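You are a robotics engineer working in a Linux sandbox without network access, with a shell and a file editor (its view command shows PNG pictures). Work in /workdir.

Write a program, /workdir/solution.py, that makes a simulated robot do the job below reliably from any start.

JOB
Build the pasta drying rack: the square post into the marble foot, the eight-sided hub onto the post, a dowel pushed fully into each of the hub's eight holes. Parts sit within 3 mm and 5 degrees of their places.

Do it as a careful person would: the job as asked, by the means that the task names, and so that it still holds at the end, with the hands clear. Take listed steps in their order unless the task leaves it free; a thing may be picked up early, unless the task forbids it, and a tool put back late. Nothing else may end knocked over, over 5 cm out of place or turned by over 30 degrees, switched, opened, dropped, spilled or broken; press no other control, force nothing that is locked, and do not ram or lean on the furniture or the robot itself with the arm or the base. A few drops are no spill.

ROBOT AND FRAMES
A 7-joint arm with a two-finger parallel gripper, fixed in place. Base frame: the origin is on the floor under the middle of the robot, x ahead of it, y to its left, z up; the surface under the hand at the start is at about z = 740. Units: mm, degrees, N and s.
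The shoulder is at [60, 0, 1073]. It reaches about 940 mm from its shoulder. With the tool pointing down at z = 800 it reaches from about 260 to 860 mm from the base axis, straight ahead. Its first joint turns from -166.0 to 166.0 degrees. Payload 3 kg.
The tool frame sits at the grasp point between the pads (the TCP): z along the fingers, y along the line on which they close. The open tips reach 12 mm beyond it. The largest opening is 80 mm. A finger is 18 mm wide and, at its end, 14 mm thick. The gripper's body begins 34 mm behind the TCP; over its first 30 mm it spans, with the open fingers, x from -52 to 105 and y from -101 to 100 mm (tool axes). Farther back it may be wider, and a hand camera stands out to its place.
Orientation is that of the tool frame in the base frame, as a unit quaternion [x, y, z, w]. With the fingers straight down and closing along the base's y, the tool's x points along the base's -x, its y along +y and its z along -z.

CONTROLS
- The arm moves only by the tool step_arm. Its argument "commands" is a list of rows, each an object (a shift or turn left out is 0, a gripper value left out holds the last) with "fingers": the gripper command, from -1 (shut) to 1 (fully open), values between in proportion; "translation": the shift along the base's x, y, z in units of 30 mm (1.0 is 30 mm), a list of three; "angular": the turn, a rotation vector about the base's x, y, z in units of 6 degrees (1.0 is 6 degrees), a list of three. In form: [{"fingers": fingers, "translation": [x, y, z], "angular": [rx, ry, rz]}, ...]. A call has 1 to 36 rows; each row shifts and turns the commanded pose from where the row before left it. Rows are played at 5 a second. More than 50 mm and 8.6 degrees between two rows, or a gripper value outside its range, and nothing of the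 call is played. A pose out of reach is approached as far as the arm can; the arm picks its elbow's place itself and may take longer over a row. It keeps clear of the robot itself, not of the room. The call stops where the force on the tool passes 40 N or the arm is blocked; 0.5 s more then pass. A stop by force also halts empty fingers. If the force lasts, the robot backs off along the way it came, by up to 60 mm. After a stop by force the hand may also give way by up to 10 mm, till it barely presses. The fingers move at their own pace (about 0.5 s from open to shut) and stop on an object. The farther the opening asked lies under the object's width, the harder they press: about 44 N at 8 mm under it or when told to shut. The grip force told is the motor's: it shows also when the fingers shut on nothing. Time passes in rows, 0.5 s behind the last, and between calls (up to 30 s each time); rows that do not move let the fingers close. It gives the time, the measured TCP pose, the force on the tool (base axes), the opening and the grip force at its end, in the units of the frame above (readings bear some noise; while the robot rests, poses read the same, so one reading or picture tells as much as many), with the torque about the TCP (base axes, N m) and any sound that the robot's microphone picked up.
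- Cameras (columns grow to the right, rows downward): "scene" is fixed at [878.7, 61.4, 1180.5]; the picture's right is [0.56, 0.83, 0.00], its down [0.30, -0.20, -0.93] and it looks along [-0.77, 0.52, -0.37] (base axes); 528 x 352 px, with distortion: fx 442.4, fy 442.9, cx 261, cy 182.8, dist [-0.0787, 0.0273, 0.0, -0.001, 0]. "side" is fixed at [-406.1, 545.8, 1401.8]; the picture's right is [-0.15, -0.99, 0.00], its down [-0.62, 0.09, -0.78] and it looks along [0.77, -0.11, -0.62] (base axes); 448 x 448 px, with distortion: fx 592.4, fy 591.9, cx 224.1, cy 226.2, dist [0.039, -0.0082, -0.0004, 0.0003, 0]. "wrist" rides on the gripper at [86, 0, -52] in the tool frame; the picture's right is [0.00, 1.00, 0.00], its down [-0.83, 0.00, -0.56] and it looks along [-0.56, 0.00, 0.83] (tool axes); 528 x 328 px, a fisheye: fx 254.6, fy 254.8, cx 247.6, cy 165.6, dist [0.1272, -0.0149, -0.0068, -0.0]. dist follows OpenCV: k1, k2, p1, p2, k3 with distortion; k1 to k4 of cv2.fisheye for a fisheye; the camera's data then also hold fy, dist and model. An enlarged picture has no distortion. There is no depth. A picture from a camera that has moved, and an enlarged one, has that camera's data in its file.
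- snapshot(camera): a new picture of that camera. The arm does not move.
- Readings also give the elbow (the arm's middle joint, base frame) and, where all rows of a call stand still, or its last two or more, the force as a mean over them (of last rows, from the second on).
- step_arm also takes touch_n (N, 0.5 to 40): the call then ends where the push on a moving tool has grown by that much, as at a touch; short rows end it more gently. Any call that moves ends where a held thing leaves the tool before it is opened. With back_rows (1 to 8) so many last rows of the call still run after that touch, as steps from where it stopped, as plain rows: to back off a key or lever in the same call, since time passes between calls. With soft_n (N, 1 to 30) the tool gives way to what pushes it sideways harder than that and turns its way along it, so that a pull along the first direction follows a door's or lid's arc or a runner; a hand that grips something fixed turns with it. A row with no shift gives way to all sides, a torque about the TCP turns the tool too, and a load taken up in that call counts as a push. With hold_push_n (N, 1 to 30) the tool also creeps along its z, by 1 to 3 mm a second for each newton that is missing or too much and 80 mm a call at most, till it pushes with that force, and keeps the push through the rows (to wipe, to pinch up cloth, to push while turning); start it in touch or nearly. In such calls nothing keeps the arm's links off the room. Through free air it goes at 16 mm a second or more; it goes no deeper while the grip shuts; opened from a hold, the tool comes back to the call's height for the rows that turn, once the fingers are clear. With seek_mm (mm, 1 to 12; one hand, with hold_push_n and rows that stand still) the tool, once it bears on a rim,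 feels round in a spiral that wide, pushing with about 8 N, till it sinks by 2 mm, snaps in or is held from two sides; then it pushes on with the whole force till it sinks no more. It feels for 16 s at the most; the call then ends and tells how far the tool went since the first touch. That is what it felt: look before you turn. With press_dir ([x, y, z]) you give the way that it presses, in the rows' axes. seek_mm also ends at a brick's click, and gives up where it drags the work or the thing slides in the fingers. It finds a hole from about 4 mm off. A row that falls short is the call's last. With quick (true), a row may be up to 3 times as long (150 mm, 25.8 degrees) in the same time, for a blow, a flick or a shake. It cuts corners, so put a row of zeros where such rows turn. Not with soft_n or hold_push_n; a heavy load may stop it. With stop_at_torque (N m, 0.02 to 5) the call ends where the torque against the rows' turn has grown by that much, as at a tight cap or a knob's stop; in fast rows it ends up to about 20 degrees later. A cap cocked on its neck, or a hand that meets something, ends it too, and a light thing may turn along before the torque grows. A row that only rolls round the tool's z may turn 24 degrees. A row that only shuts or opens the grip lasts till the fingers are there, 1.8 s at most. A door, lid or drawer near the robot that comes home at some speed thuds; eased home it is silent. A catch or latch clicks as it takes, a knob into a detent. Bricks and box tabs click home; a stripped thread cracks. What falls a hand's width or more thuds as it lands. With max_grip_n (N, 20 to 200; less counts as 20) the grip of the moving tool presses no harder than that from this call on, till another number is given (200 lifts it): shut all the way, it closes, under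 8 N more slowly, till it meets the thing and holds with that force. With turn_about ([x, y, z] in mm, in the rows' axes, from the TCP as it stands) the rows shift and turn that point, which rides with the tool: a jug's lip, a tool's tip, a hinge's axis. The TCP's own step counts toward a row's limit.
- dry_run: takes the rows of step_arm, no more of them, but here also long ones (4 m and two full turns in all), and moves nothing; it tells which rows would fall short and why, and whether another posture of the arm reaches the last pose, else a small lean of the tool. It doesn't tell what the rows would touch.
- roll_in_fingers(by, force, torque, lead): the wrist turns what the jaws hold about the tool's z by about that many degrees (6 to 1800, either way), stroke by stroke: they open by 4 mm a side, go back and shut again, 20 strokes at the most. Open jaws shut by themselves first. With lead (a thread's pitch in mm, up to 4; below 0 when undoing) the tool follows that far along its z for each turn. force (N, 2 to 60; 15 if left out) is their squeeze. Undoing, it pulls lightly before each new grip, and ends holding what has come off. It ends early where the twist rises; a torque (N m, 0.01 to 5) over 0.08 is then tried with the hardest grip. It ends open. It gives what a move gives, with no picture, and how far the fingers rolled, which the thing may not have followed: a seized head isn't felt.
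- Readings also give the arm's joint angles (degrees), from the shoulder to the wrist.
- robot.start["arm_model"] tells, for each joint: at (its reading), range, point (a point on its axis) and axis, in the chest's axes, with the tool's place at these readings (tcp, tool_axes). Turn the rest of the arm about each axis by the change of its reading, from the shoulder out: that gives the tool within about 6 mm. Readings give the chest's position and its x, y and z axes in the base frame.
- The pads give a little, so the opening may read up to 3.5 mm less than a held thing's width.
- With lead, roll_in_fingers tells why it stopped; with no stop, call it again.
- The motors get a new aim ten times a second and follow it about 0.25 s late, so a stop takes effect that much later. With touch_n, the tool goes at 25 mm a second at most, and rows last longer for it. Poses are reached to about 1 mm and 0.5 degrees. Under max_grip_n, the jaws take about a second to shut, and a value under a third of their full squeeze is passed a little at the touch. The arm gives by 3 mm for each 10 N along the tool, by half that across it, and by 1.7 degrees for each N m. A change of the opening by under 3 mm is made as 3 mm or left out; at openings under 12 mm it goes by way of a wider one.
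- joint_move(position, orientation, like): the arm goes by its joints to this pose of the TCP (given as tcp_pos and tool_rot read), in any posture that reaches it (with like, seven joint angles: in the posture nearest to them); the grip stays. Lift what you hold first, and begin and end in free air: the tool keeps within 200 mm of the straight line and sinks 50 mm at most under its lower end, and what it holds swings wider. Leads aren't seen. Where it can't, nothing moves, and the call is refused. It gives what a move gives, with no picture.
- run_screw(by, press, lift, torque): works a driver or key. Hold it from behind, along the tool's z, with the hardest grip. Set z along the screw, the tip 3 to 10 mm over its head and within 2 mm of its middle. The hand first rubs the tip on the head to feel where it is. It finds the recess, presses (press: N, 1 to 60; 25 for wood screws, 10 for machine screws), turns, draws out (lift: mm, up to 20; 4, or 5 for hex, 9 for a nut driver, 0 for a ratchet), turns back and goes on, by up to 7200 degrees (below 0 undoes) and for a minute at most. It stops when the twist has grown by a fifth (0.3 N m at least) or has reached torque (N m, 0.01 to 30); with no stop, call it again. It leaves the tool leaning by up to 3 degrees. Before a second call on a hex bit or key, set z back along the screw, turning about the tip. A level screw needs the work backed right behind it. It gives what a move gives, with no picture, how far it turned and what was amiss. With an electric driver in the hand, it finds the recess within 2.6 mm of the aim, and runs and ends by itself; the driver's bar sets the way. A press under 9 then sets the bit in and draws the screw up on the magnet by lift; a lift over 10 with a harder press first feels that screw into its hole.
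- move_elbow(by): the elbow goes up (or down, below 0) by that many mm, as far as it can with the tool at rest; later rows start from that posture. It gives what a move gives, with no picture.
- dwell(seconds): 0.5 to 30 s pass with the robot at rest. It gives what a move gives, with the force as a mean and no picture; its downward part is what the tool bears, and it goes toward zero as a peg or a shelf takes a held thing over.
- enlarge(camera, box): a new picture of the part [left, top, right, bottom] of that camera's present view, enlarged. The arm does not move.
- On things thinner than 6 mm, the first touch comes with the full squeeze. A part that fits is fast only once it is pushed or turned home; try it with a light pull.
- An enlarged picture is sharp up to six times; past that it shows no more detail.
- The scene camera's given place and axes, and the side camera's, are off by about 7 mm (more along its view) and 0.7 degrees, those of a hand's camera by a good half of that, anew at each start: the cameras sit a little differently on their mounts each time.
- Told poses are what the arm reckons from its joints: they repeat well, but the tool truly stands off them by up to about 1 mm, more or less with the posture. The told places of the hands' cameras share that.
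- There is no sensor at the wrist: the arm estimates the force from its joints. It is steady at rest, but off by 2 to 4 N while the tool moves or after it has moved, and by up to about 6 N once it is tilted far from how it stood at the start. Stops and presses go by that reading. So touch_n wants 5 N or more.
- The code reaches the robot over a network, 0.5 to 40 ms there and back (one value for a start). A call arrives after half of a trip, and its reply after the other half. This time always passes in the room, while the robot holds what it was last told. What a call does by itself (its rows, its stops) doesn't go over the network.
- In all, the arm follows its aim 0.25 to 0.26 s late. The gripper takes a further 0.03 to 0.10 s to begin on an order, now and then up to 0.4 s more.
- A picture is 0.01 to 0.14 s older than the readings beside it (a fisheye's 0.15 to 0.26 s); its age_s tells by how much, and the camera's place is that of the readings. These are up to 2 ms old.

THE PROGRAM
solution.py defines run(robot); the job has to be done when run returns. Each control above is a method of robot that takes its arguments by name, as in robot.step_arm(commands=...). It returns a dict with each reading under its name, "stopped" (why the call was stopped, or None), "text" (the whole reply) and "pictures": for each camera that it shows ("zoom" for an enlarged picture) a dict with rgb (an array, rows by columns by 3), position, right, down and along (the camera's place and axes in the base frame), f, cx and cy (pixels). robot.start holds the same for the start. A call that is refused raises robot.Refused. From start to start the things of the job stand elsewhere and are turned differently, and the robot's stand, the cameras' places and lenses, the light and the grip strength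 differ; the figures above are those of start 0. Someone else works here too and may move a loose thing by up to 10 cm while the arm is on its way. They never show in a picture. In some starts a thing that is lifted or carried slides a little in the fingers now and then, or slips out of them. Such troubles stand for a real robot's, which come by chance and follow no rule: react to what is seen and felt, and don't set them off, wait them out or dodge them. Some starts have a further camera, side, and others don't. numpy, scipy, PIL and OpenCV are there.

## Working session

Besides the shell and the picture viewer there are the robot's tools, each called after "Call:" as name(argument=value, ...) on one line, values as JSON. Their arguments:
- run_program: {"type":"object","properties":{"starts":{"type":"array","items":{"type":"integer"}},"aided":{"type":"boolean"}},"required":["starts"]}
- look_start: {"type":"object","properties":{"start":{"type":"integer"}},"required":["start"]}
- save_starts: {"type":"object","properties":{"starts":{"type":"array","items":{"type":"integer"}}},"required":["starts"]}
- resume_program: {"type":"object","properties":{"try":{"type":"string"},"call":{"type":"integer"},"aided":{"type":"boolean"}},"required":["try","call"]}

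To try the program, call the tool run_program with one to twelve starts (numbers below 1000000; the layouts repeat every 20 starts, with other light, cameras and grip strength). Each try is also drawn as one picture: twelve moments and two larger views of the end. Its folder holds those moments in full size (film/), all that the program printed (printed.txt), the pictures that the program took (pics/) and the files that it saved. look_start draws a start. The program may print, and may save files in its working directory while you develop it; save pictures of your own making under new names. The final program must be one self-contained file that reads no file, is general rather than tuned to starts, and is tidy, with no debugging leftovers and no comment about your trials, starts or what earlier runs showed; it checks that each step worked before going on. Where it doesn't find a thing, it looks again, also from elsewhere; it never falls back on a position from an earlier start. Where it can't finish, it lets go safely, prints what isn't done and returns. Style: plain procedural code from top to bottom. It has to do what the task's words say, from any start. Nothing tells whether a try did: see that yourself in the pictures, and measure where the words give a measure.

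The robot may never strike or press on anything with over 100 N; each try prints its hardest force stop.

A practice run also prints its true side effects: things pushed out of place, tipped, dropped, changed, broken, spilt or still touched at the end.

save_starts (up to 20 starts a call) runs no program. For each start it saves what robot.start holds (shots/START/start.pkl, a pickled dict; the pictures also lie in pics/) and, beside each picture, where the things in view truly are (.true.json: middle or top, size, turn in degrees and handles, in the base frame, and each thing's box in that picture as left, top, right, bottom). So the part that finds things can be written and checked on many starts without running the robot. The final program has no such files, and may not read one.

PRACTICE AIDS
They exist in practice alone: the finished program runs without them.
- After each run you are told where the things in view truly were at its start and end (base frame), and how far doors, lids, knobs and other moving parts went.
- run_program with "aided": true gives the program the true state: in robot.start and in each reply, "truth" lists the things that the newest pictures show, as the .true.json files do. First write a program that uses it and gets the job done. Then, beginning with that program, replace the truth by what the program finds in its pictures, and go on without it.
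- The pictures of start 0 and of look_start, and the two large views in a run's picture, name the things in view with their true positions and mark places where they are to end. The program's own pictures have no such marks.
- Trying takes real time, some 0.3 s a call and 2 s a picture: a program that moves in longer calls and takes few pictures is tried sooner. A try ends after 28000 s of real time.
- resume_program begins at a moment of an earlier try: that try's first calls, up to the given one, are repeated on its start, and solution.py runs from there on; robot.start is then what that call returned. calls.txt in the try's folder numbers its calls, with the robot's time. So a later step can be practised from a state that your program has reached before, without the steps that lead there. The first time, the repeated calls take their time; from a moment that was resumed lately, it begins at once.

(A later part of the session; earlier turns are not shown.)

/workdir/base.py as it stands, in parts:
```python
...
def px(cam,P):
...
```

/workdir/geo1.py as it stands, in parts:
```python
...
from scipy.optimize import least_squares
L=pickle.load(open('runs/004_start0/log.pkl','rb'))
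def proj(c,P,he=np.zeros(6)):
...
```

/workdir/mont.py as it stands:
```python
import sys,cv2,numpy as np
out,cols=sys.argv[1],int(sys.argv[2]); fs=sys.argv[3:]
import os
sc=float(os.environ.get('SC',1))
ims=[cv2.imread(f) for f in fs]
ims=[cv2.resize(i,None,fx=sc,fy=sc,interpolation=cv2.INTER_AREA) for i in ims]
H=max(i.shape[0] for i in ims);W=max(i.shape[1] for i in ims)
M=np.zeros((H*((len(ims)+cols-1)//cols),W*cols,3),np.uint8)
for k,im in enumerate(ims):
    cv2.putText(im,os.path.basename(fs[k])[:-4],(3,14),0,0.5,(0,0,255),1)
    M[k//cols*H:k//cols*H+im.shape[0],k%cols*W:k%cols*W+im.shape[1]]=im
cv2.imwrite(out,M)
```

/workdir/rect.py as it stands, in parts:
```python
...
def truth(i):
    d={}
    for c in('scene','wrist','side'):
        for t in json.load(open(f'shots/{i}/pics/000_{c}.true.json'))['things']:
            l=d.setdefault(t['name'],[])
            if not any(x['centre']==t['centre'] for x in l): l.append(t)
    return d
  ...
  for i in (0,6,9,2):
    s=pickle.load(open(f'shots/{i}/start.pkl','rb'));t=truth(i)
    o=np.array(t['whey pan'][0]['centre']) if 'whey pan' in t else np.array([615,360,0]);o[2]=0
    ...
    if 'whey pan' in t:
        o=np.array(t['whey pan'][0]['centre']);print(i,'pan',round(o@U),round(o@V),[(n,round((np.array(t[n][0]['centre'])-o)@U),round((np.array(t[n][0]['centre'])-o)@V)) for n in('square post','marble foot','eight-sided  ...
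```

```bash
cd /workdir; grep -v ^move $(ls -d runs/* | tail -1)/printed.txt
```

```text
a 1.9 [ 0.   0.9 -0.2] [ 0.2  -0.16  0.41] [-0.4, -1.5, 0.0] [0.17, -0.19, -0.03] None
zero 2.9 [-0.3  0.5 -0.4] [ 0.2  -0.16  0.05] [-0.3, -1.4, -0.7] [0.18, -0.23, 0.02] None
zero 3.8 [-0.3  0.5 -0.4] [ 0.2  -0.16  0.05] [-0.6, -1.2, -0.7] [0.16, -0.26, 0.01] None
zero 4.7 [-0.3  0.5 -0.4] [ 0.2  -0.16  0.05] [-0.1, -1.3, -0.6] [0.17, -0.21, 0.02] None
+.3x 5.4 [ 0.6 -0.1 -0.6] [ 0.2  -0.16  0.05] [-0.6, -0.8, -0.5] [0.15, -0.16, 0.1] None
+.3x 6.2 [ 0.6 -0.1 -0.5] [ 0.2  -0.16  0.05] [-0.6, -1.0, -0.3] [0.17, -0.15, 0.11] None
+.3x 6.9 [ 0.6 -0.1 -0.5] [ 0.2  -0.16  0.05] [-0.6, -1.0, -0.2] [0.18, -0.15, 0.11] None
+.3x 7.6 [ 0.6 -0.1 -0.5] [ 0.2  -0.16  0.05] [-0.6, -0.8, -0.1] [0.16, -0.15, 0.11] None
+.3x 8.3 [ 1.2  0.2 -0.3] [ 0.2  -0.16  0.05] [-0.4, -1.3, -1.1] [0.16, -0.08, 0.19] None
+.3x 9.0 [ 1.1  0.2 -0.2] [ 0.2  -0.16  0.05] [-0.1, -1.2, -0.9] [0.14, -0.05, 0.19] None
+.3x 9.8 [ 2.  -0.4 -0.2] [ 0.2  -0.16  0.05] [-0.5, -0.9, -0.9] [0.12, -0.18, 0.14] None
+.3x 10.5 [ 2.  -0.3 -0.1] [ 0.2  -0.16  0.05] [-0.4, -0.9, -1.0] [0.13, -0.16, 0.15] None
-.3x 11.2 [ 2.  -0.3 -0.1] [ 0.2  -0.16  0.05] [-0.5, -0.7, -0.8] [0.11, -0.17, 0.15] None
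-.3x 11.9 [ 2.  -0.3 -0.1] [ 0.2  -0.16  0.05] [-0.7, -0.9, -0.9] [0.12, -0.2, 0.15] None
-.3x 12.6 [ 1.   0.2 -0.2] [ 0.2  -0.16  0.05] [-0.2, -0.9, -0.6] [0.13, -0.15, 0.15] None
-.3x 13.4 [ 1.   0.2 -0.3] [ 0.2  -0.16  0.05] [-0.4, -0.8, -0.5] [0.12, -0.18, 0.16] None
-.3x 14.1 [ 1.   0.2 -0.2] [ 0.2  -0.16  0.05] [-0.3, -0.8, -0.5] [0.12, -0.18, 0.15] None
-.3x 14.8 [ 1.1  0.2 -0.2] [ 0.2  -0.16  0.05] [-0.4, -0.7, -0.7] [0.11, -0.18, 0.15] None
-.3x 15.5 [-0.1  0.  -0.2] [ 0.2  -0.16  0.05] [0.2, 0.0, -0.3] [0.15, -0.14, 0.04] None
-.3x 16.2 [ 0.   0.  -0.2] [ 0.2  -0.16  0.05] [0.3, -0.1, -0.5] [0.16, -0.14, 0.04] None
+.3z 17.0 [ 0.   0.  -0.2] [ 0.2  -0.16  0.05] [0.4, -0.4, -0.4] [0.18, -0.13, 0.04] None
+.3z 17.7 [-0.2  0.1  0.8] [ 0.2  -0.16  0.05] [1.1, -0.1, -0.1] [0.23, 0.02, 0.04] None
+.3z 18.4 [-0.2  0.1  0.8] [ 0.2  -0.16  0.05] [0.8, 0.1, -0.1] [0.21, 0.0, 0.04] None
+.3z 19.1 [-0.2  0.1  0.8] [ 0.2  -0.16  0.05] [0.9, 0.2, -0.1] [0.2, 0.02, 0.04] None
+.3z 19.8 [ 0.  -0.2  1.7] [ 0.2  -0.16  0.05] [0.8, -0.3, -0.5] [0.04, 0.04, -0.04] None
+.15rz 20.6 [ 0.  -0.2  1.7] [ 0.2  -0.16  0.05] [0.8, -0.1, -0.5] [0.01, 0.05, -0.04] None
+.15rz 21.3 [ 0.  -0.2  1.7] [ 0.2  -0.16  0.05] [1.1, -0.3, -0.3] [0.03, 0.07, -0.04] None
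+.15rz 22.0 [ 0.1 -0.2  1.7] [ 0.2  -0.16  0.57] [0.4, -0.1, -0.9] [-0.03, -0.07, -0.06] None
+.15rz 22.7 [ 0.  -0.2  1.7] [ 0.2  -0.16  0.57] [0.5, -0.1, -0.8] [-0.03, -0.06, -0.07] None
+.15rz 23.4 [ 0.  -0.2  1.7] [ 0.2  -0.16  0.57] [0.4, -0.1, -0.8] [-0.02, -0.07, -0.07] None
+.15rx 24.2 [ 0.  -0.2  1.7] [ 0.2  -0.16  0.57] [0.6, -0.3, -0.8] [-0.01, -0.05, -0.07] None
+.15rx 24.9 [ 0.  -0.2  1.7] [ 0.2  -0.16  0.57] [0.4, -0.1, -0.4] [-0.03, -0.07, -0.06] None
+.15rx 25.6 [ 0.  -0.2  1.7] [ 0.2  -0.16  0.57] [0.5, -0.1, -0.8] [-0.03, -0.05, -0.07] None
+.15rx 26.3 [ 0.2 -0.2  1.7] [0.52 0.24 0.57] [0.6, -1.1, -0.3] [0.07, -0.05, -0.03] None
+.15rx 27.1 [ 0.  -0.4  1.7] [ 0.92 -0.08  0.57] [1.3, -1.4, -0.7] [0.11, 0.07, 0.01] None
corr 27.8 [ 0.2  0.  -0.4] [-0.26  0.01  0.05] [1.0, -0.7, 0.8] [0.02, 0.01, -0.01] None
corr 28.5 [ 0.1  0.  -0.4] [-0.26  0.01  0.05] [1.1, -1.1, 0.9] [0.06, 0.02, -0.01] None
corr 29.2 [-0.9  0.7  0.7] [ 0.2  -0.16  0.05] [0.4, -0.7, -0.6] [0.18, 0.03, 0.1] None
corr 29.9 [ 0.1 -0.3 -0.2] [ 0.2  -0.16  0.05] [0.3, -1.1, -0.1] [0.17, 0.03, 0.05] None
+5y 31.5 [0.5 5.  0.1] [ 0.2  -0.16  0.05] [0.7, -1.6, -0.9] [0.09, -0.06, 0.1] None
+5y 33.0 [0.3 9.7 0.1] [ 0.2  -0.16  0.05] [0.5, -0.9, 0.4] [0.02, -0.13, -0.04] None
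+5y 34.5 [ 0.8 14.4  0.3] [ 0.2  -0.16  0.05] [1.3, -1.6, 0.0] [0.25, -0.02, 0.13] None
+5y 36.0 [ 0.  20.3 -0.1] [0.37 0.3  0.05] [1.2, -1.4, -0.8] [0.18, 0.03, 0.05] None
+5y 37.5 [ 0.8 24.9  0.2] [0.37 0.3  0.05] [0.4, -1.8, -1.0] [0.17, -0.06, 0.05] None
+5y 39.1 [ 0.  29.9  0. ] [0.37 0.3  0.05] [-0.2, -1.6, -0.6] [0.3, -0.12, 0.05] None
-5y 40.6 [ 0.6 25.1 -0.6] [0.37 0.3  0.05] [0.4, -0.5, -0.6] [0.08, 0.12, -0.04] None
-5y 42.1 [ 0.5 19.4  0. ] [0.52 0.24 0.05] [-0.1, 0.4, -0.2] [0.04, -0.09, 0.07] None
-5y 43.6 [ 0.3 14.9 -0.3] [0.52 0.24 0.05] [0.2, 0.2, -0.2] [-0.04, 0.06, 0.03] None
-5y 45.1 [ 0.9 10.1 -0.5] [0.52 0.24 0.05] [0.8, 0.0, -0.9] [0.07, 0.07, 0.1] None
-5y 46.7 [ 0.9  4.9 -0.1] [0.37 0.3  0.05] [1.0, 0.0, -0.6] [0.1, 0.12, 0.19] None
-5y 48.2 [ 0.3 -0.1 -0.2] [0.52 0.24 0.05] [0.4, -0.7, -0.2] [0.07, 0.15, -0.07] None
dwell 50.7 [ 0.3 -0.1 -0.3] [0.37 0.3  0.05] [0.5, -0.5, -0.4] [0.04, 0.16, -0.07] None
```

```bash
cd /workdir; python3 -c "
import pickle,cv2,numpy as np
s=pickle.load(open('shots/0/start.pkl','rb'))
a=s['pictures']['scene']['rgb'];b=s['pictures']['side']['rgb']
M=np.zeros((448,976,3),np.uint8);M[:352,:528]=a;M[:,528:]=b
cv2.imwrite('tmp/a.png',M[...,::-1])
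"; SC=0.55 python3 mont.py tmp/b.png 5 shots/1[0-9]/pics/000_scene.png
```

```text
(no output)
```

View /workdir/tmp/a.png

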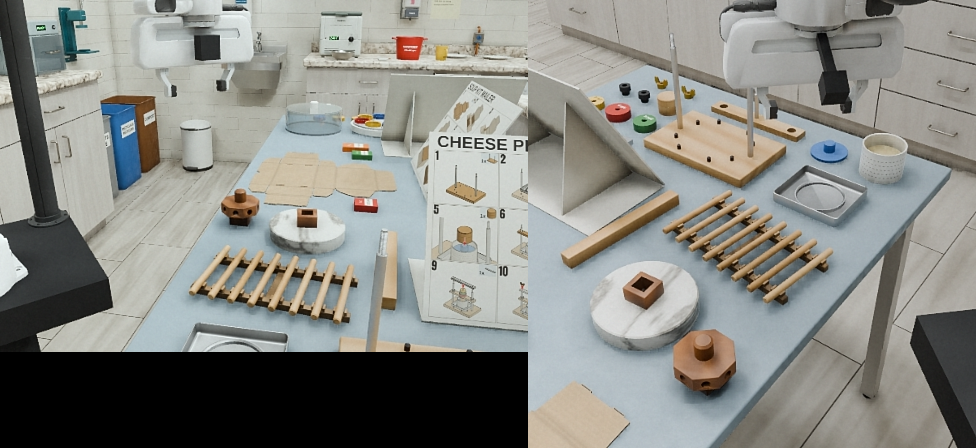

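View /workdir/tmp/b.png

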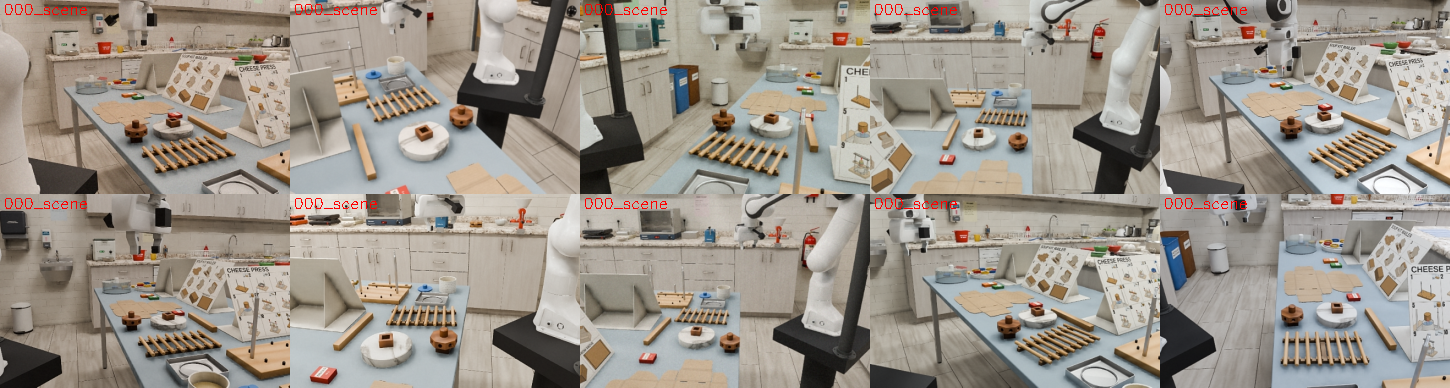

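```bash
cd /workdir; python3 -c "
import pickle,cv2,numpy as np
s=pickle.load(open('shots/0/start.pkl','rb'))
def ray(c,u):
    K=np.array([[c['f'],0,c['cx']],[0,c['fy'],c['cy']],[0,0,1]]);x=cv2.undistortPoints(np.array([[u]],float),K,c['dist'])[0,0]
    d=x[0]*c['right']+x[1]*c['down']+c['along'];return c['position'],d/np.linalg.norm(d)
def tri(*rs):
    A=sum(np.eye(3)-np.outer(d,d) for o,d in rs);b=sum((np.eye(3)-np.outer(d,d))@o for o,d in rs);P=np.linalg.solve(A,b)
    q=P-[474,290,0];return P.round(),'uvz',round((q[0]+q[1])*.7071),round((q[1]-q[0])*.7071),[round(np.linalg.norm(np.cross(P-o,d))) for o,d in rs]
P=s['pictures']
print(tri(ray(P['scene'],(431,131)),ray(P['side'],(53,88))))
print(tri(ray(P['scene'],(422,320)),ray(P['side'],(137,187))))
print(tri(ray(P['scene'],(384,229)),ray(P['side'],(222,62))))
"
```

```text
(array([ 456.,  679., 1001.]), 'uvz', 263, 288, [3, 3])
(array([562., 575., 738.]), 'uvz', 263, 139, [2, 2])
(array([606., 401., 965.]), 'uvz', 172, -15, [1, 1])
```

```bash
cd /workdir; cat > hand.py <<'E'
import pickle,numpy as np,cv2
from base import px
L=pickle.load(open('runs/004_start0/log.pkl','rb'))
ims=[]
for l,ax in((L[0],0),(L[2],1)):
    a,z=np.meshgrid(np.arange(-125,125,.4),np.arange(-135,25,.4))
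    T=np.zeros((a.size,3));T[:,ax]=a.ravel();T[:,2]=z.ravel()
    q=px(l['pic'],T@l['R'].T+l['p']).astype(np.float32).reshape(*a.shape,2)
    im=cv2.remap(l['pic']['rgb'],q[...,0],q[...,1],cv2.INTER_CUBIC)[...,::-1].copy()
    for k in range(-120,121,20): cv2.line(im,(int((k+125)/.4),0),(int((k+125)/.4),999),(0,200,0),1);cv2.putText(im,str(k),(int((k+125)/.4),12),0,.4,(0,0,255))
    for k in range(-120,21,20): cv2.line(im,(0,int((k+135)/.4)),(999,int((k+135)/.4)),(0,200,0),1);cv2.putText(im,str(k),(0,int((k+135)/.4)),0,.4,(0,0,255))
    ims.append(im)
cv2.imwrite('tmp/a.png',np.hstack(ims))
E
python3 hand.py
```

```text
(no output)
```

View /workdir/tmp/a.png

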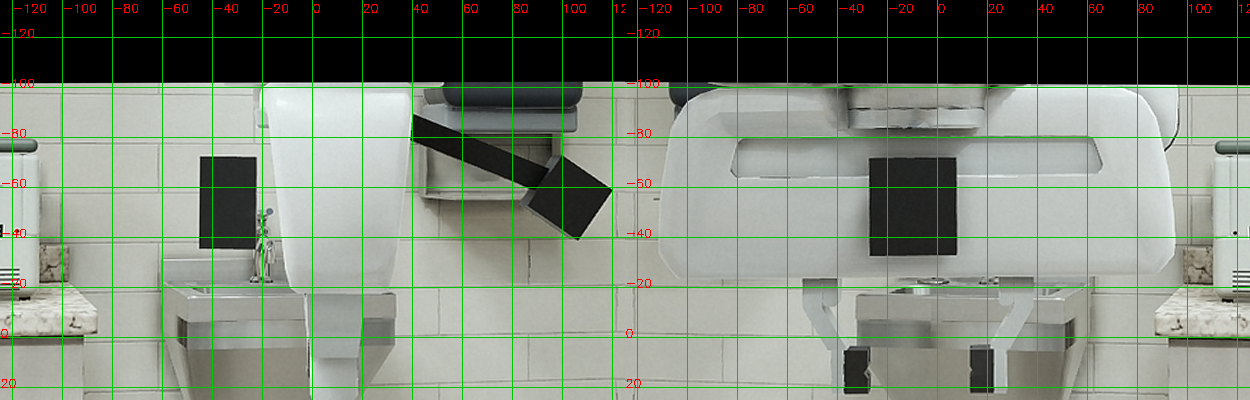

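```bash
cd /workdir; cat > feas.py <<'E'
import pickle,numpy as np
from rect import truth
from scipy.spatial.transform import Rotation as Rot
U=np.array([1,1,0])/2**.5;V=np.array([-1,1,0])/2**.5;Z=np.array([0,0,1.]);SH=np.array([60,0,1073.])
def margin(p,R):
    d=SH-(p-207*R[:,2]);h=d@R[:,2];rho=np.sqrt(d@d-h*h);return 719.4-np.hypot(rho-88,h)
def grid(x,y,z): return np.array(np.meshgrid(x,y,z)).reshape(3,-1).T
H=np.vstack([grid([-20,0,20],np.linspace(-95,95,20),[-34.5]),grid([-22,0,22],[-102,102],[-42,-60,-80]),grid([-30,30],[-90,-40,0,40,90],[-105,-70]),grid([-52,-32],[-16,16],[-46,-83]),
 np.array([[x,y,z] for x,z in((76,-62),(97,-49),(110,-69),(90,-83)) for y in(-13,13)])]+[np.array([[50*np.cos(a),50*np.sin(a),z] for a in np.arange(12)*np.pi/6]) for z in(-120,-150,-180,-210,-240,-270,-300)])
pans={4:(540,-230),8:(490,-230),9:(640,-180),10:(540,-180),14:(590,-130),18:(640,-130),19:(640,-280)}
for i in range(20):
    t=truth(i)
    if 'whey pan' in t: o=np.array(t['whey pan'][0]['centre']);pu,pv=o@U,o@V
    else:
        pu,pv=pans[i]
    f=np.array(t['marble foot'][0]['centre']);P=np.array(t['square post'][0]['centre']);ya=np.radians(t['square post'][0]['yaw'])
    dc=np.mean([d['centre'] for d in t['dowel']],0);da=np.radians(t['dowel'][0]['yaw'])
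    ax=-np.array([np.cos(ya),np.sin(ya),0]);n=np.cross(ax,Z)
    def clear(W):
        r=np.hypot(*(W-f)[:,:2].T);z=W[:,2]
        c=[z-740,np.maximum(r-80,z-770),np.maximum(r-28,z-795)]
        d=W-dc;c.append(np.maximum(np.maximum(abs(d@[np.cos(da),np.sin(da),0])-135,abs(d@[-np.sin(da),np.cos(da),0])-80),z-765))
        d=W-P;c.append(np.maximum(np.maximum(abs(d@ax)-120,abs(d@n)-12),z-764))
        u,v=W@U-pu,W@V-pv
        c.append(np.maximum(np.maximum(263-u,z-1001),(v-139-(z-740)*.571)*.868))
        c.append(np.maximum(np.maximum(345-u,z-940),v-315))
        return np.min(c)
    out=[]
    for b in(0,5,10,15,20,25):
        best=(-999,)
        for s in range(-100,101,10):
            for a in range(-30,31,10):
                for side in(1,-1):
                    R0=np.column_stack([side*ax,np.cross(-Z,side*ax),-Z])
                    R=Rot.from_rotvec(-ax*np.radians(b)).as_matrix()@Rot.from_rotvec(n*np.radians(a)).as_matrix()@R0
                    if R[:,2]@n<-1e-6: raise
                    p=P+s*ax+[0,0,6];m=margin(p,R)
                    if m>best[0] and clear(H@R.T+p)>5: best=(round(m),s,a,side)
        out.append(best)
    print(i,'post u,v',round(P@U-pu),round(P@V-pv),'foot',round(f@U-pu),round(f@V-pv),out)
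E
python3 feas.py
```

```text
0 post u,v 226 288 foot 62 400 [(40, -50, -20, -1), (76, 10, 20, 1), (89, -10, 10, 1), (97, 20, 30, 1), (105, 20, 20, 1), (113, 10, 10, -1)]
1 post u,v 225 385 foot 91 417 [(-22, -60, 0, -1), (-3, -100, 0, 1), (12, -100, 0, 1), (25, -90, 0, 1), (36, -80, 10, -1), (46, -80, 0, -1)]
2 post u,v 204 384 foot 67 395 [(39, -100, 30, 1), (51, -100, 20, 1), (60, -100, 10, -1), (71, -80, 20, 1), (-37, 100, -20, 1), (-999,)]
3 post u,v 204 375 foot 37 439 [(19, -60, 0, -1), (39, -100, 10, -1), (54, -100, 10, 1), (62, -30, 10, 1), (73, -30, 10, -1), (83, -30, 10, 1)]
4 post u,v 229 291 foot 98 439 [(62, 30, 0, -1), (80, 10, 0, 1), (96, -40, 0, 1), (108, 0, 0, 1), (119, 0, 0, -1), (128, 10, 0, -1)]
5 post u,v 211 400 foot 46 435 [(17, -80, 0, 1), (42, -100, 20, 1), (55, -100, 20, -1), (67, -100, 20, -1), (78, -100, 10, -1), (88, -100, 10, 1)]
6 post u,v 228 332 foot 54 401 [(21, -90, -20, 1), (47, -60, 10, -1), (60, -50, 10, -1), (71, -30, 10, 1), (82, -30, 10, 1), (91, -30, 10, -1)]
7 post u,v 212 304 foot 77 395 [(25, -90, -20, 1), (50, -20, 20, -1), (63, -30, 10, -1), (72, 0, 20, 1), (-999,), (-999,)]
8 post u,v 214 265 foot 87 349 [(130, 40, 0, -1), (147, -10, 0, 1), (161, 10, 0, -1), (174, -10, 0, 1), (185, -10, 0, 1), (194, -10, 0, 1)]
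9 post u,v 234 303 foot 81 363 [(-52, -50, -20, 1), (-32, 0, 0, 1), (-11, -50, 0, 1), (-999,), (-999,), (-999,)]
10 post u,v 219 335 foot 77 360 [(69, -80, -10, 1), (97, -50, 20, 1), (110, -50, 20, 1), (106, -100, -20, -1), (-999,), (-999,)]
11 post u,v 231 356 foot 47 403 [(83, -80, -10, 1), (104, -100, -10, 1), (128, -80, 10, 1), (137, -60, 20, -1), (148, -70, 10, 1), (154, -60, 10, 1)]
12 post u,v 204 397 foot 65 416 [(1, -50, 10, -1), (22, -100, 10, 1), (36, -100, 10, -1), (48, -80, 10, 1), (59, -80, 10, 1), (69, -80, 10, 1)]
13 post u,v 228 369 foot 88 409 [(-41, -70, -10, 1), (-22, -60, 0, 1), (-5, -100, 0, 1), (7, -70, 0, 1), (19, -60, 10, 1), (28, -60, 0, -1)]
14 post u,v 221 285 foot 76 363 [(3, -60, -20, -1), (23, -20, 0, -1), (39, -30, 10, -1), (51, 0, 10, -1), (63, -10, 0, 1), (72, 0, 10, -1)]
15 post u,v 229 392 foot 78 417 [(-47, -70, 0, 1), (-25, -100, 0, 1), (-6, -100, 10, 1), (5, -90, 10, -1), (17, -90, 10, 1), (24, -80, 10, -1)]
16 post u,v 220 323 foot 62 416 [(60, -90, -20, -1), (88, -40, 20, -1), (102, -50, 10, -1), (107, 0, 20, 1), (118, -10, 10, 1), (127, -10, 10, 1)]
17 post u,v 218 344 foot 28 396 [(47, -50, 30, -1), (61, -60, 20, 1), (72, -50, 20, 1), (83, -50, 20, -1), (94, -60, 10, 1), (103, -60, 10, 1)]
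18 post u,v 211 292 foot 90 361 [(-33, -40, -10, 1), (-10, -30, 10, -1), (4, -30, 10, -1), (-999,), (-999,), (-999,)]
19 post u,v 223 325 foot 83 419 [(-26, -10, 0, -1), (-10, 0, 0, -1), (5, 0, 0, -1), (13, -20, -20, -1), (-999,), (-999,)]
```

```bash
cd /workdir; mkdir -p src; cat > src/10_head.py <<'E'
"""Builds the pasta drying rack: the post into the foot, the hub onto the post, eight dowels into the hub.

The hand camera finds every part and measures it by fitting its edges. Poses are 4 x 4 matrices in the
base frame; lengths are in mm and angles in degrees.
"""
from types import SimpleNamespace

import cv2
import numpy as np
from scipy.optimize import least_squares
from scipy.spatial.transform import Rotation

X, Y, Z = np.eye(3)
TABLE = 740.0

# The parts. Foot and hub have their origin in the middle of their underside; post and dowel have it in
# their middle and lie along their z.
FOOT_RADIUS, MARBLE_TOP, COLLAR_TOP = 80.0, 30.0, 55.0
COLLAR_HALF, SOCKET_HALF, SOCKET_FLOOR = 21.0, 12.2, 10.0
POST_HALF, POST_LENGTH = 12.0, 240.0
HUB_HALF, HUB_UNDERSIDE, HUB_TOP, HUB_SOCKET = 40.0, 28.0, 52.0, 28.0
HOLE_HEIGHT, HOLE_RADIUS, HOLE_DEPTH = 40.0, 6.15, 25.0
KNOB_RADIUS, KNOB_TOP = 13.0, 78.0
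DOWEL_RADIUS, DOWEL_LENGTH, DOWEL_ON_REST = 6.0, 160.0, 18.0


class Trouble(Exception):
    """A step that can't be finished."""


# ---------------------------------------------------------------- geometry

def unit(v):
    v = np.asarray(v, float)
    return v / np.maximum(np.linalg.norm(v, axis=-1, keepdims=True), 1e-12)


def level(v):
    """The level direction of a vector."""
    return unit([v[0], v[1], 0.0])


def heading(angle):
    return np.array([np.cos(np.radians(angle)), np.sin(np.radians(angle)), 0.0])


def azimuth(v):
    return np.degrees(np.arctan2(v[1], v[0]))


def wrap(angle, period=360.0):
    return (angle + period / 2) % period - period / 2


def angle_between(a, b):
    return np.degrees(np.arccos(np.clip(unit(a) @ unit(b), -1, 1)))


def turn(rotvec):
    return Rotation.from_rotvec(np.array(rotvec, float), degrees=True).as_matrix()


def rotvec(R):
    return Rotation.from_matrix(R).as_rotvec(degrees=True)


def axes(z, x):
    """The rotation with this z axis, and an x axis as near to the given one as can be."""
    z = unit(z)
    x = unit(x - z * (x @ z))
    return np.column_stack([x, np.cross(z, x), z])


def pose(p=(0, 0, 0), R=None):
    T = np.eye(4)
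    T[:3, 3] = p
    if R is not None:
        T[:3, :3] = R
    return T


def upright(p, yaw):
    return pose(p, turn(Z * yaw))


def inverse(T):
    return pose(-T[:3, :3].T @ T[:3, 3], T[:3, :3].T)


def place(T, points):
    return np.asarray(points, float) @ T[:3, :3].T + T[:3, 3]


def shifted(T, d):
    return pose(T[:3, 3] + d, T[:3, :3])


def turned(T, by, about):
    R = turn(by)
    return pose(about + R @ (T[:3, 3] - about), R @ T[:3, :3])


def difference(A, B):
    """The shift and the turn that lead from pose A to pose B."""
    return B[:3, 3] - A[:3, 3], rotvec(B[:3, :3] @ A[:3, :3].T)


def blend(A, B, t):
    d, w = difference(A, B)
    return pose(A[:3, 3] + t * d, turn(t * w) @ A[:3, :3])


def distance_to_segment(points, a, b):
    t = np.clip((points - a) @ (b - a) / max((b - a) @ (b - a), 1e-9), 0, 1)
    return np.linalg.norm(points - a - t[..., None] * (b - a), axis=-1)


def ends(T, length):
    return place(T, [-Z * length / 2, Z * length / 2])

E
cat > src/30_vision.py <<'E'

# ---------------------------------------------------------------- pictures

def make_view(picture, mount_error):
    """A picture with its camera's pose, corrected by the error of the camera's mount."""
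    told = pose(picture["position"], np.column_stack([picture["right"], picture["down"], picture["along"]]))
    rgb = picture["rgb"].astype(np.float32)
    return SimpleNamespace(
        told=told, camera=told @ mount_error, rgb=rgb, smooth=cv2.GaussianBlur(rgb, (0, 0), 0.9),
        focal=np.array([picture["f"], picture.get("fy", picture["f"])]),
        centre=np.array([picture["cx"], picture["cy"]]), size=np.array(rgb.shape[1::-1]),
        model=picture.get("model"), dist=picture.get("dist"), blockers=[])


def project(view, points):
    c = (np.asarray(points, float) - view.camera[:3, 3]) @ view.camera[:3, :3]
    k = view.dist
    if view.model == "fisheye":
        r = np.maximum(np.linalg.norm(c[..., :2], axis=-1, keepdims=True), 1e-9)
        t = np.minimum(np.arctan2(r, c[..., 2:]), 1.45)
        flat = c[..., :2] / r * t * (1 + t ** 2 * (k[0] + t ** 2 * (k[1] + t ** 2 * (k[2] + t ** 2 * k[3]))))
    else:
        flat = c[..., :2] / np.maximum(c[..., 2:], 1e-3)
        if view.model == "radial":
            r2 = np.minimum((flat ** 2).sum(-1, keepdims=True), 1.0)
            flat = flat * (1 + r2 * (k[0] + r2 * k[1]))
    return flat * view.focal + view.centre


def in_picture(view, pixels, margin=3):
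    return ((pixels > margin) & (pixels < view.size - 1 - margin)).all(-1)


def sample(image, pixels):
    pixels = np.clip(pixels, -1e4, 1e4).astype(np.float32)
    return cv2.remap(image, pixels[..., 0], pixels[..., 1], cv2.INTER_LINEAR, borderMode=cv2.BORDER_REPLICATE)


def unblocked(eye, points, blockers):
    """Which points the eye sees past the blockers, each a rod given by its two ends and its radius."""
    free = np.ones(len(points), bool)
    length = np.linalg.norm(points - eye, axis=1)
    ray = (points - eye) / length[:, None]
    for a, b, radius in blockers:
        count = int(np.linalg.norm(b - a) / radius * 2) + 2
        beads = np.linspace(a, b, count) - eye
        along = ray @ beads.T
        near = (beads ** 2).sum(1) - along ** 2 < radius ** 2
        free &= ~(near & (along > 0) & (along < length[:, None])).any(1)
    return free


# ---------------------------------------------------------------- the parts' edges

def line_edge(a, b, count):
    points = np.linspace(a, b, count + 2)[1:-1]
    return points, np.tile(unit(np.subtract(b, a)), (count, 1))


def polygon_edge(sides, half, z, count):
    """Points, tangents and outward normals of a level regular polygon."""
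    normals = np.repeat([heading(360 * i / sides) for i in range(sides)], count, 0)
    tangents = np.cross(Z, normals)
    along = np.tile(np.linspace(-0.8, 0.8, count), sides)[:, None] * half * np.tan(np.pi / sides)
    return normals * half + tangents * along + Z * z, tangents, normals


def circle_edge(middle, u, v, radius, count):
    a = np.arange(count)[:, None] * 2 * np.pi / count
    normals = np.cos(a) * u + np.sin(a) * v
    return middle + radius * normals, np.cos(a) * v - np.sin(a) * u, normals


def facing(eye, edge):
    """The cosine under which the eye sees the face at each point of an edge."""
    return (unit(eye - edge[0]) * edge[2]).sum(1)


def pick(edge, chosen):
    return edge[0][chosen], edge[1][chosen]


def join(edges):
    return np.vstack([e[0] for e in edges]), np.vstack([e[1] for e in edges])


def foot_edges(eye):
    top = polygon_edge(4, COLLAR_HALF - 0.25, COLLAR_TOP, 10)
    base = polygon_edge(4, COLLAR_HALF - 0.25, MARBLE_TOP, 5)
    rim = circle_edge(Z * (MARBLE_TOP - 1.0), X, Y, FOOT_RADIUS - 0.6, 48)
    return join([polygon_edge(4, SOCKET_HALF, COLLAR_TOP, 14), pick(top, facing(eye, top) < -0.05),
                 pick(base, facing(eye, base) > 0.15), pick(rim, facing(eye, rim) < -0.2)])


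def hub_edges(eye):
    top = polygon_edge(8, HUB_HALF - 0.1, HUB_TOP - 0.1, 10)
    under = polygon_edge(8, HUB_HALF - 0.1, HUB_UNDERSIDE + 0.3, 6)
    knob = [(Z * (HUB_TOP + 4), Z * (KNOB_TOP - 8), KNOB_RADIUS + 2)]
    side = facing(eye, top)
    edges = [pick(top, ((side < -0.03) | (side > 0.25)) & unblocked(eye, top[0], knob)),
             pick(under, facing(eye, under) > 0.15), circle_edge(Z * KNOB_TOP, X, Y, KNOB_RADIUS - 3.0, 20)]
    for k in range(8):
        out = heading(45 * k)
        middle = out * HUB_HALF + Z * HOLE_HEIGHT
        if unit(eye - middle) @ out > 0.45:
            edges.append(circle_edge(middle, np.cross(Z, out), Z, HOLE_RADIUS, 14))
    return join(edges)


def post_edges(eye):
    """The outline of the post, whose edges are slightly rounded."""
    rounding = 1.2
    half = np.array([POST_HALF, POST_HALF, POST_LENGTH / 2])
    edges = []
    for i, j, k, count in ((0, 1, 2, 60), (0, 2, 1, 10), (1, 2, 0, 10)):
        for si, sj in ((1, 1), (1, -1), (-1, 1), (-1, -1)):
            if (si * eye[i] > half[i]) != (sj * eye[j] > half[j]):
                corner = np.zeros(3)
                corner[[i, j]] = si * (half[i] - rounding), sj * (half[j] - rounding)
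                along = np.eye(3)[k]
                out = unit(np.cross(along, eye - corner))
                corner = corner + out * rounding * np.sign(out @ corner)
                edges.append(line_edge(corner - along * (half[k] - 1), corner + along * (half[k] - 1), count))
    return join(edges)


def dowel_edges(eye):
    """The outline of a dowel, whose ends are chamfered."""
    chamfer = 1.5
    half = DOWEL_LENGTH / 2
    toward, across = level(eye), np.cross(Z, level(eye))
    lean = min(DOWEL_RADIUS / np.hypot(eye[0], eye[1]), 0.9)
    edges = []
    for s in (1, -1):
        side = DOWEL_RADIUS * (lean * toward + s * np.sqrt(1 - lean ** 2) * across)
        edges.append(line_edge(side - Z * (half - 2), side + Z * (half - 2), 50))
        height = s * eye[2] - half
        rim = circle_edge(Z * s * half, toward, across, DOWEL_RADIUS - chamfer, 24)
        if height > 0:
            edges.append(pick(rim, rim[2] @ toward < -0.3))
        elif -height < np.hypot(eye[0], eye[1]):
            edges.append(pick(rim, rim[2] @ toward > 0.3))
    return join(edges)


# ---------------------------------------------------------------- fitting edges

def expected_edges(view, model, T):
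    """The model's edge points that the view should show: in the base frame, in pixels, and their normals."""
    eye = view.camera[:3, 3]
    points, tangents = model(place(inverse(T), eye))
    points, tangents = place(T, points), tangents @ T[:3, :3].T
    pixels = project(view, points)
    shown = in_picture(view, pixels) & unblocked(eye, points, view.blockers)
    normals = unit(project(view, points + 0.1 * tangents) - pixels)[:, ::-1] * [1, -1]
    return points[shown], pixels[shown], normals[shown]


def match_edges(view, model, T, reach):
    """Looks for the strongest edge within reach (mm) of each expected edge point."""
    points, pixels, normals = expected_edges(view, model, T)
    if len(points) == 0:
        return None
    scale = view.focal[0] / np.linalg.norm(points - view.camera[:3, 3], axis=1)
    span = np.maximum(reach * scale, 2.0)[:, None]
    steps = np.arange(-np.ceil(span.max()) - 1, np.ceil(span.max()) + 1.1, 0.5)
    line = pixels[:, None] + normals[:, None] * steps[:, None]
    sideways = (normals[:, ::-1] * [1, -1])[:, None]
    profile = sum(sample(view.smooth, line + k * sideways) for k in (-1.5, 0, 1.5)) / 3
    slope = np.linalg.norm(profile[:, 2:] - profile[:, :-2], axis=2)
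    steps = steps[1:-1]
    peaks = (slope[:, 1:-1] >= slope[:, :-2]) & (slope[:, 1:-1] > slope[:, 2:]) & (abs(steps[1:-1]) <= span)
    weight = np.sqrt(slope[:, 1:-1]) * peaks * np.exp(-0.5 * (steps[1:-1] / span) ** 2)
    best = weight.argmax(1) + 1
    a, b, c = (slope[np.arange(len(points)), best + k] for k in (-1, 0, 1))
    offset = steps[best] + 0.5 * np.clip(0.5 * (a - c) / np.minimum(a - 2 * b + c, -1e-6), -1, 1)
    found = (weight.max(1) > 0) & (b > 3.0)
    return SimpleNamespace(view=view, points=points, normals=normals, scale=scale, offset=offset, found=found,
                           pixels=pixels + offset[:, None] * normals)


def fit(views, model, start, shift_sd, turn_sd, reaches=(3.0, 2.0, 1.2, 0.7, 0.5), pivot=(0, 0, 0)):
    """The pose near start at which the model's edges lie on the pictures' edges, and the share that do.

    shift_sd and turn_sd tell how far it may differ from start along and about the part's own axes.
    """
    sd = np.r_[np.broadcast_to(shift_sd, 3), np.broadcast_to(turn_sd, 3)].astype(float)
    pivot = np.array(pivot, float)

    def moved(x):
        return start @ pose(x[:3] + pivot, turn(x[3:])) @ pose(-pivot)

    x = np.zeros(6)
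    for reach in reaches:
        matches = [m for m in (match_edges(v, model, moved(x), reach) for v in views) if m]
        if sum(m.found.sum() for m in matches) < 12:
            return start, 0.0
        local = [place(inverse(moved(x)), m.points[m.found]) for m in matches]
        noise = np.concatenate([np.maximum(0.35, 0.2 * reach * m.scale[m.found]) for m in matches])

        def misses(x):
            T = moved(x)
            return np.concatenate([((project(m.view, place(T, p)) - m.pixels[m.found]) * m.normals[m.found]).sum(1)
                                   for m, p in zip(matches, local)]) / noise

        for _ in range(4):
            r = misses(x)
            J = np.column_stack([(misses(x + 0.01 * e) - r) / 0.01 for e in np.eye(6)])
            w = 0.1 / (1 + (r / 2) ** 2) ** 2
            x = x - np.linalg.solve(J.T @ (J * w[:, None]) + np.diag(sd ** -2), J.T @ (w * r) + x / sd ** 2)
    return moved(x), agreement(views, model, moved(x))


def agreement(views, model, T, tolerance=0.3):
    """The share of the expected edge points that have an edge within the tolerance (mm, or 0.7 pixels)."""
    matches = [m for m in (match_edges(v, model, T, 3 * tolerance) for v in views) if m]
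    hits = sum((m.found & (abs(m.offset) < np.maximum(0.7, tolerance * m.scale))).sum() for m in matches)
    return hits / max(sum(len(m.points) for m in matches), 30)


def best_shift(view, model, guesses, reach, step):
    """Slides each guessed pose over a level grid and gives the one whose edges match the picture best."""
    scale = view.focal[0] / np.linalg.norm(guesses[0][:3, 3] - view.camera[:3, 3])
    blur = max(0.9, 0.6 * step * scale)
    soft = cv2.GaussianBlur(np.sqrt(view.rgb + 10), (0, 0), blur)
    dx, dy = (cv2.Sobel(soft, -1, *d, scale=blur / 8) for d in ((1, 0), (0, 1)))
    tensor = np.dstack([(dx * dx).sum(2), (dx * dy).sum(2), (dy * dy).sum(2)])
    ticks = np.arange(-reach, reach + 0.1, step)
    grid = np.array([(a, b, 0) for a in ticks for b in ticks])
    best, best_score = guesses[0], -1.0
    for T in guesses:
        points, _, normals = expected_edges(view, model, T)
        if len(points) < 30:
            continue
        g = sample(tensor, project(view, points[::2] + grid[:, None]))
        nx, ny = normals[::2].T
        across = g[..., 0] * nx ** 2 + 2 * g[..., 1] * nx * ny + g[..., 2] * ny ** 2
        total = g[..., 0] + g[..., 2] + 1e-9
        scores = ((across / total) ** 4 * np.sqrt(total / (total + 0.3))).mean(1)
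        if scores.max() > best_score:
            best, best_score = shifted(T, grid[scores.argmax()]), scores.max()
    return best, best_score


# ---------------------------------------------------------------- finding parts

MAP_STEP = 2.0


def top_map(view, middle, radius, z):
    """The picture laid onto the level plane at height z: its colours, where they are known, and the points."""
    ticks = np.arange(-radius, radius + 0.1, MAP_STEP)
    gx, gy = np.meshgrid(middle[0] + ticks, middle[1] + ticks)
    points = np.dstack([gx, gy, np.full_like(gx, z)])
    pixels = project(view, points)
    known = in_picture(view, pixels, 1)
    known[known] = unblocked(view.camera[:3, 3], points[known], view.blockers)
    return sample(view.smooth, pixels), known, points


def strongest(score, count, spacing):
    """The cells of the highest separate peaks."""
    score = score.astype(np.float32)
    cells = []
    for _ in range(count):
        row, column = np.unravel_index(score.argmax(), score.shape)
        if score[row, column] <= 0:
            break
        cells.append((row, column))
        cv2.circle(score, (int(column), int(row)), int(spacing / MAP_STEP), 0, -1)
    return cells


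def find_block(view, model, middle, radius, floor):
    """Finds the foot or the hub among the brown blobs. Gives its pose and how well its edges match."""
    size, height, period = (COLLAR_HALF, 45.0, 90) if model is foot_edges else (HUB_HALF, HUB_TOP, 45)
    colours, known, points = top_map(view, middle, radius, floor + height)
    red, green, blue = np.log(colours + 12).transpose(2, 0, 1)
    brown = (np.clip(np.minimum(red - green, 2 * (green - blue)), 0, 0.45) * known).astype(np.float32)
    blobs = (cv2.GaussianBlur(brown, (0, 0), 0.6 * size / MAP_STEP)
             - cv2.GaussianBlur(brown, (0, 0), 1.5 * size / MAP_STEP))
    best, best_quality = None, 0.0
    for cell in strongest(blobs - 0.03, 4, 60):
        spot = np.r_[points[cell][:2], floor]
        T, _ = best_shift(view, model, [upright(spot, yaw) for yaw in np.arange(0, period, 7.5)], 15, 2.5)
        T, quality = fit([view], model, T, (10, 10, 6), (0.5, 0.5, 8))
        if quality > best_quality:
            best, best_quality = T, quality
    return best, best_quality


def find_bars(view, middle, radius, z, length, width, count):
    """Poses of level, light wooden bars of about this size, the clearest first."""
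    colours, known, points = top_map(view, middle, radius, z)
    if known.sum() < 100:
        return []
    wood = ((colours[..., 0] - colours[..., 2]) / np.median(colours[known].mean(1))).astype(np.float32)
    side = wood.shape[0]
    flank, cells = int(round((0.75 * width + 5) / MAP_STEP)), int(length / MAP_STEP) | 1
    best, best_angle = np.zeros_like(wood), np.zeros_like(wood)
    for angle in np.arange(0, 180, 2.5):
        M = cv2.getRotationMatrix2D(((side - 1) / 2, (side - 1) / 2), angle, 1)
        valid = cv2.warpAffine(known.astype(np.float32), M, (side, side))
        patch = cv2.blur(cv2.warpAffine(wood, M, (side, side)), (3, max(1, int(width / 4)) | 1))
        ridge = patch - np.maximum(np.roll(patch, flank, 0), np.roll(patch, -flank, 0))
        ridge = valid * np.tanh(np.maximum(ridge, 0) / 0.25)
        beyond = cv2.blur(ridge, (7, 1))
        beyond = np.roll(beyond, cells // 2 + 5, 1) + np.roll(beyond, -(cells // 2 + 5), 1)
        score = cv2.blur(ridge, (cells, 1), borderType=cv2.BORDER_CONSTANT) - 0.2 * beyond
        score = cv2.warpAffine(score, M, (side, side), flags=cv2.INTER_LINEAR | cv2.WARP_INVERSE_MAP)
        best_angle[score > best] = angle
        best = np.maximum(best, score)
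    bars = []
    while len(bars) < count and best.max() > 0.4:
        cell = np.unravel_index(best.argmax(), best.shape)
        bars.append(pose(points[cell], axes(heading(best_angle[cell]), Z)))
        parallel = abs(wrap(best_angle - best_angle[cell], 180)) < 20
        best[(distance_to_segment(points, *ends(bars[-1], 1.3 * length)) < width) & parallel] = 0
    return bars

E
cat > tdet.py <<'E'
import sys,pickle,time
exec(open('src/10_head.py').read()+open('src/30_vision.py').read())
from rect import truth
for i in map(int,sys.argv[1:]):
    s=pickle.load(open(f'shots/{i}/start.pkl','rb'));t=truth(i)
    v=make_view(s['pictures']['wrist'],np.eye(4));mid=np.array([350,500,0.])
    out=[];t0=time.time()
    for name,m,per in(('marble foot',foot_edges,90),('eight-sided hub',hub_edges,45)):
        c=np.array(t[name][0]['centre']);T,q=find_block(v,m,mid,450,740)
        out.append((bool(in_picture(v,project(v,c),15)),None if T is None else (np.round(T[:2,3]-c[:2]).tolist(),round(wrap(azimuth(T[:3,0])-t[name][0]['yaw'],per))),round(q,2)))
    c=np.array(t['square post'][0]['centre']);ps=[]
    for T in find_bars(v,mid,450,755,240,24,3):
        T2,q=fit([v],post_edges,T,(4,8,8),(4,1,1),(6,4,3,2,1));ps.append((int(np.linalg.norm((T[:3,3]-c)[:2])),int(np.linalg.norm((T2[:3,3]-c)[:2])),round(q,2)))
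    D=np.array([d['centre'] for d in t['dowel']]);ds=[]
    for T in find_bars(v,mid,450,758,160,12,11):
        T2,q=fit([v],dowel_edges,T,(1,5,5),(3,.5,.01),(3,2,1));ds.append((int(np.linalg.norm((T2[:3,3]-D)[:,:2],axis=1).min()),int(q*100)))
    print(i,str(out).replace('np.float64',''),'post',bool(in_picture(v,project(v,c),40)),str(ps).replace('np.float64',''),'\n   ',ds,round(time.time()-t0,1))
E
python3 tdet.py $(seq 0 19)
```

```text
0 [(True, ([-9.0, 2.0], 0), (0.99)), (False, ([204.0, 406.0], 16), (0.41))] post True [(8, 8, (0.91)), (313, 315, (0.27)), (263, 261, (0.2))] 
    [(7, 55), (7, 51), (6, 59), (7, 60), (6, 63), (6, 54), (6, 83), (4, 52), (47, 56), (55, 73), (47, 56)] 1.1
1 [(False, ([176.0, -46.0], 4), (0.51)), (False, ([286.0, -64.0], -3), (0.33))] post False [(325, 327, (0.23)), (179, 181, (0.23)), (313, 319, (0.32))] 
    [(7, 61), (6, 73), (4, 67), (8, 82), (8, 78), (8, 83), (7, 78), (15, 50), (52, 44), (50, 50), (48, 44)] 1.1
2 [(True, ([4.0, 0.0], 0), (0.99)), (False, ([159.0, 50.0], 18), (0.44))] post True [(3, 4, (1.0)), (239, 240, (0.14)), (335, 335, (0.35))] 
    [(4, 82), (4, 60), (4, 60), (4, 71), (4, 63), (32, 49), (4, 63), (48, 72), (50, 40), (52, 46), (52, 52)] 1.1
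3 [(False, ([109.0, 29.0], 12), (0.48)), (False, ([64.0, 127.0], -21), (0.37))] post False [(20, 20, (0.83)), (169, 172, (0.27)), (329, 330, (0.35))] 
    [(6, 66), (5, 62), (6, 85), (5, 82), (5, 78), (11, 54), (363, 37), (5, 81), (48, 43), (156, 46), (51, 55)] 1.1
4 [(True, ([1.0, 7.0], 0), (1.0)), (True, ([-1.0, 4.0], 0), (1.0))] post True [(3, 3, (0.98)), (278, 278, (0.36)), (156, 154, (0.32))] 
    [(3, 68), (2, 65), (3, 70), (2, 82), (3, 82), (3, 87), (3, 68), (2, 84), (55, 53), (46, 56)] 1.1
5 [(False, ([197.0, -119.0], 8), (0.49)), (False, ([213.0, 40.0], -16), (0.36))] post False [(349, 349, (0.49)), (233, 231, (0.14)), (318, 320, (0.38))] 
    [(4, 70), (4, 67), (3, 65), (1, 82), (3, 88), (3, 81), (15, 67), (6, 46), (54, 49), (323, 35), (50, 66)] 1.1
6 [(True, ([2.0, -1.0], -1), (1.0)), (False, ([254.0, 359.0], 2), (0.31))] post True [(13, 9, (0.88)), (314, 312, (0.49)), (269, 269, (0.47))] 
    [(4, 54), (10, 72), (9, 66), (2, 60), (7, 57), (3, 52), (6, 54), (5, 58), (49, 68), (45, 34), (48, 56)] 1.1
7 [(False, ([214.0, -104.0], 3), (0.68)), (False, ([420.0, -355.0], -14), (0.6))] post False [(256, 259, (0.38))] 
    [(18, 67), (24, 73), (15, 48), (18, 74), (16, 72), (10, 72), (57, 54), (201, 50)] 0.9
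8 [(True, ([2.0, -2.0], 0), (0.95)), (True, ([1.0, -2.0], 0), (0.79))] post True [(8, 6, (0.79)), (214, 216, (0.49)), (295, 294, (0.23))] 
    [(2, 67), (5, 41), (2, 62), (3, 62), (3, 59), (2, 66), (43, 37)] 1.1
9 [(True, ([1.0, 3.0], 0), (1.0)), (False, ([109.0, 221.0], 14), (0.34))] post True [(7, 2, (0.99)), (146, 142, (0.13)), (296, 298, (0.26))] 
    [(3, 78), (1, 65), (1, 65), (3, 57), (2, 59), (2, 54), (1, 66), (5, 47), (52, 52), (50, 61), (49, 47)] 1.1
10 [(True, ([7.0, -1.0], 0), (1.0)), (True, ([5.0, -3.0], 0), (1.0))] post True [(9, 8, (0.99)), (312, 311, (0.44)), (245, 244, (0.48))] 
    [(4, 61), (7, 53), (6, 38), (6, 56), (5, 58), (4, 62), (4, 55), (7, 47), (46, 55), (53, 42), (44, 64)] 1.1
11 [(False, ([616.0, 49.0], -10), (0.47)), (False, ([695.0, 180.0], 6), (0.42))] post False [(516, 520, (0.62)), (189, 187, (0.25)), (212, 209, (0.31))] 
    [(7, 81), (7, 73), (7, 70), (11, 54), (49, 53), (324, 66)] 1.0
12 [(True, ([4.0, -0.0], 0), (0.97)), (False, ([2.0, -1.0], 0), (1.0))] post True [(6, 5, (1.0)), (352, 350, (0.37)), (219, 223, (0.16))] 
    [(4, 77), (2, 58), (2, 66), (3, 62), (3, 67), (2, 72), (3, 58), (2, 66), (49, 56), (47, 59), (52, 50)] 1.1
13 [(True, ([2.0, 9.0], 0), (1.0)), (False, ([177.0, 99.0], 18), (0.28))] post False [(7, 6, (0.96)), (364, 362, (0.22)), (389, 390, (0.27))] 
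    [(3, 53), (4, 64), (4, 56), (4, 66), (5, 72), (4, 75), (6, 77), (8, 49), (54, 47), (50, 61), (51, 54)] 1.2
14 [(True, ([3.0, 0.0], 0), (0.86)), (True, ([4.0, -1.0], 0), (0.97))] post True [(10, 2, (0.88)), (233, 232, (0.42)), (275, 274, (0.28))] 
    [(6, 44), (5, 70), (9, 59), (12, 62), (4, 65), (2, 70), (2, 63), (2, 55), (19, 44)] 1.2
15 [(False, ([161.0, -129.0], -12), (0.59)), (False, ([230.0, -95.0], 3), (0.43))] post False [(194, 190, (0.18)), (344, 344, (0.28)), (320, 322, (0.33))] 
    [(1, 85), (0, 64), (1, 88), (1, 85), (1, 83), (5, 55), (26, 45), (48, 45), (51, 65), (52, 63)] 1.1
16 [(False, ([-3.0, -5.0], 1), (1.0)), (False, ([67.0, 298.0], 3), (0.38))] post True [(5, 3, (0.94)), (475, 474, (0.39)), (181, 184, (0.17))] 
    [(4, 75), (4, 67), (4, 58), (4, 55), (345, 37), (26, 54), (4, 59), (5, 62), (53, 34), (50, 72), (49, 48)] 1.2
17 [(False, ([226.0, -27.0], -1), (0.56)), (False, ([355.0, 17.0], -9), (0.45))] post False [(217, 219, (0.43)), (308, 307, (0.38)), (309, 310, (0.37))] 
    [(4, 63), (3, 63), (4, 81), (5, 84), (4, 61), (4, 76), (6, 43), (19, 51), (56, 38), (47, 42)] 1.2
18 [(True, ([-134.0, -183.0], -24), (0.5)), (True, ([7.0, -5.0], -2), (0.68))] post False [(301, 306, (0.42)), (348, 346, (0.41))] 
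    [(8, 48), (10, 56), (3, 71), (12, 53), (4, 63), (3, 70), (5, 77), (14, 65)] 1.2
19 [(True, ([1.0, -3.0], -1), (0.8)), (True, ([4.0, -2.0], 1), (0.74))] post True [(237, 240, (0.54)), (14, 14, (0.74)), (325, 328, (0.51))] 
    [(2, 62), (2, 56), (3, 60), (3, 44), (1, 64), (2, 43), (2, 41), (8, 33), (56, 49)] 1.3
```

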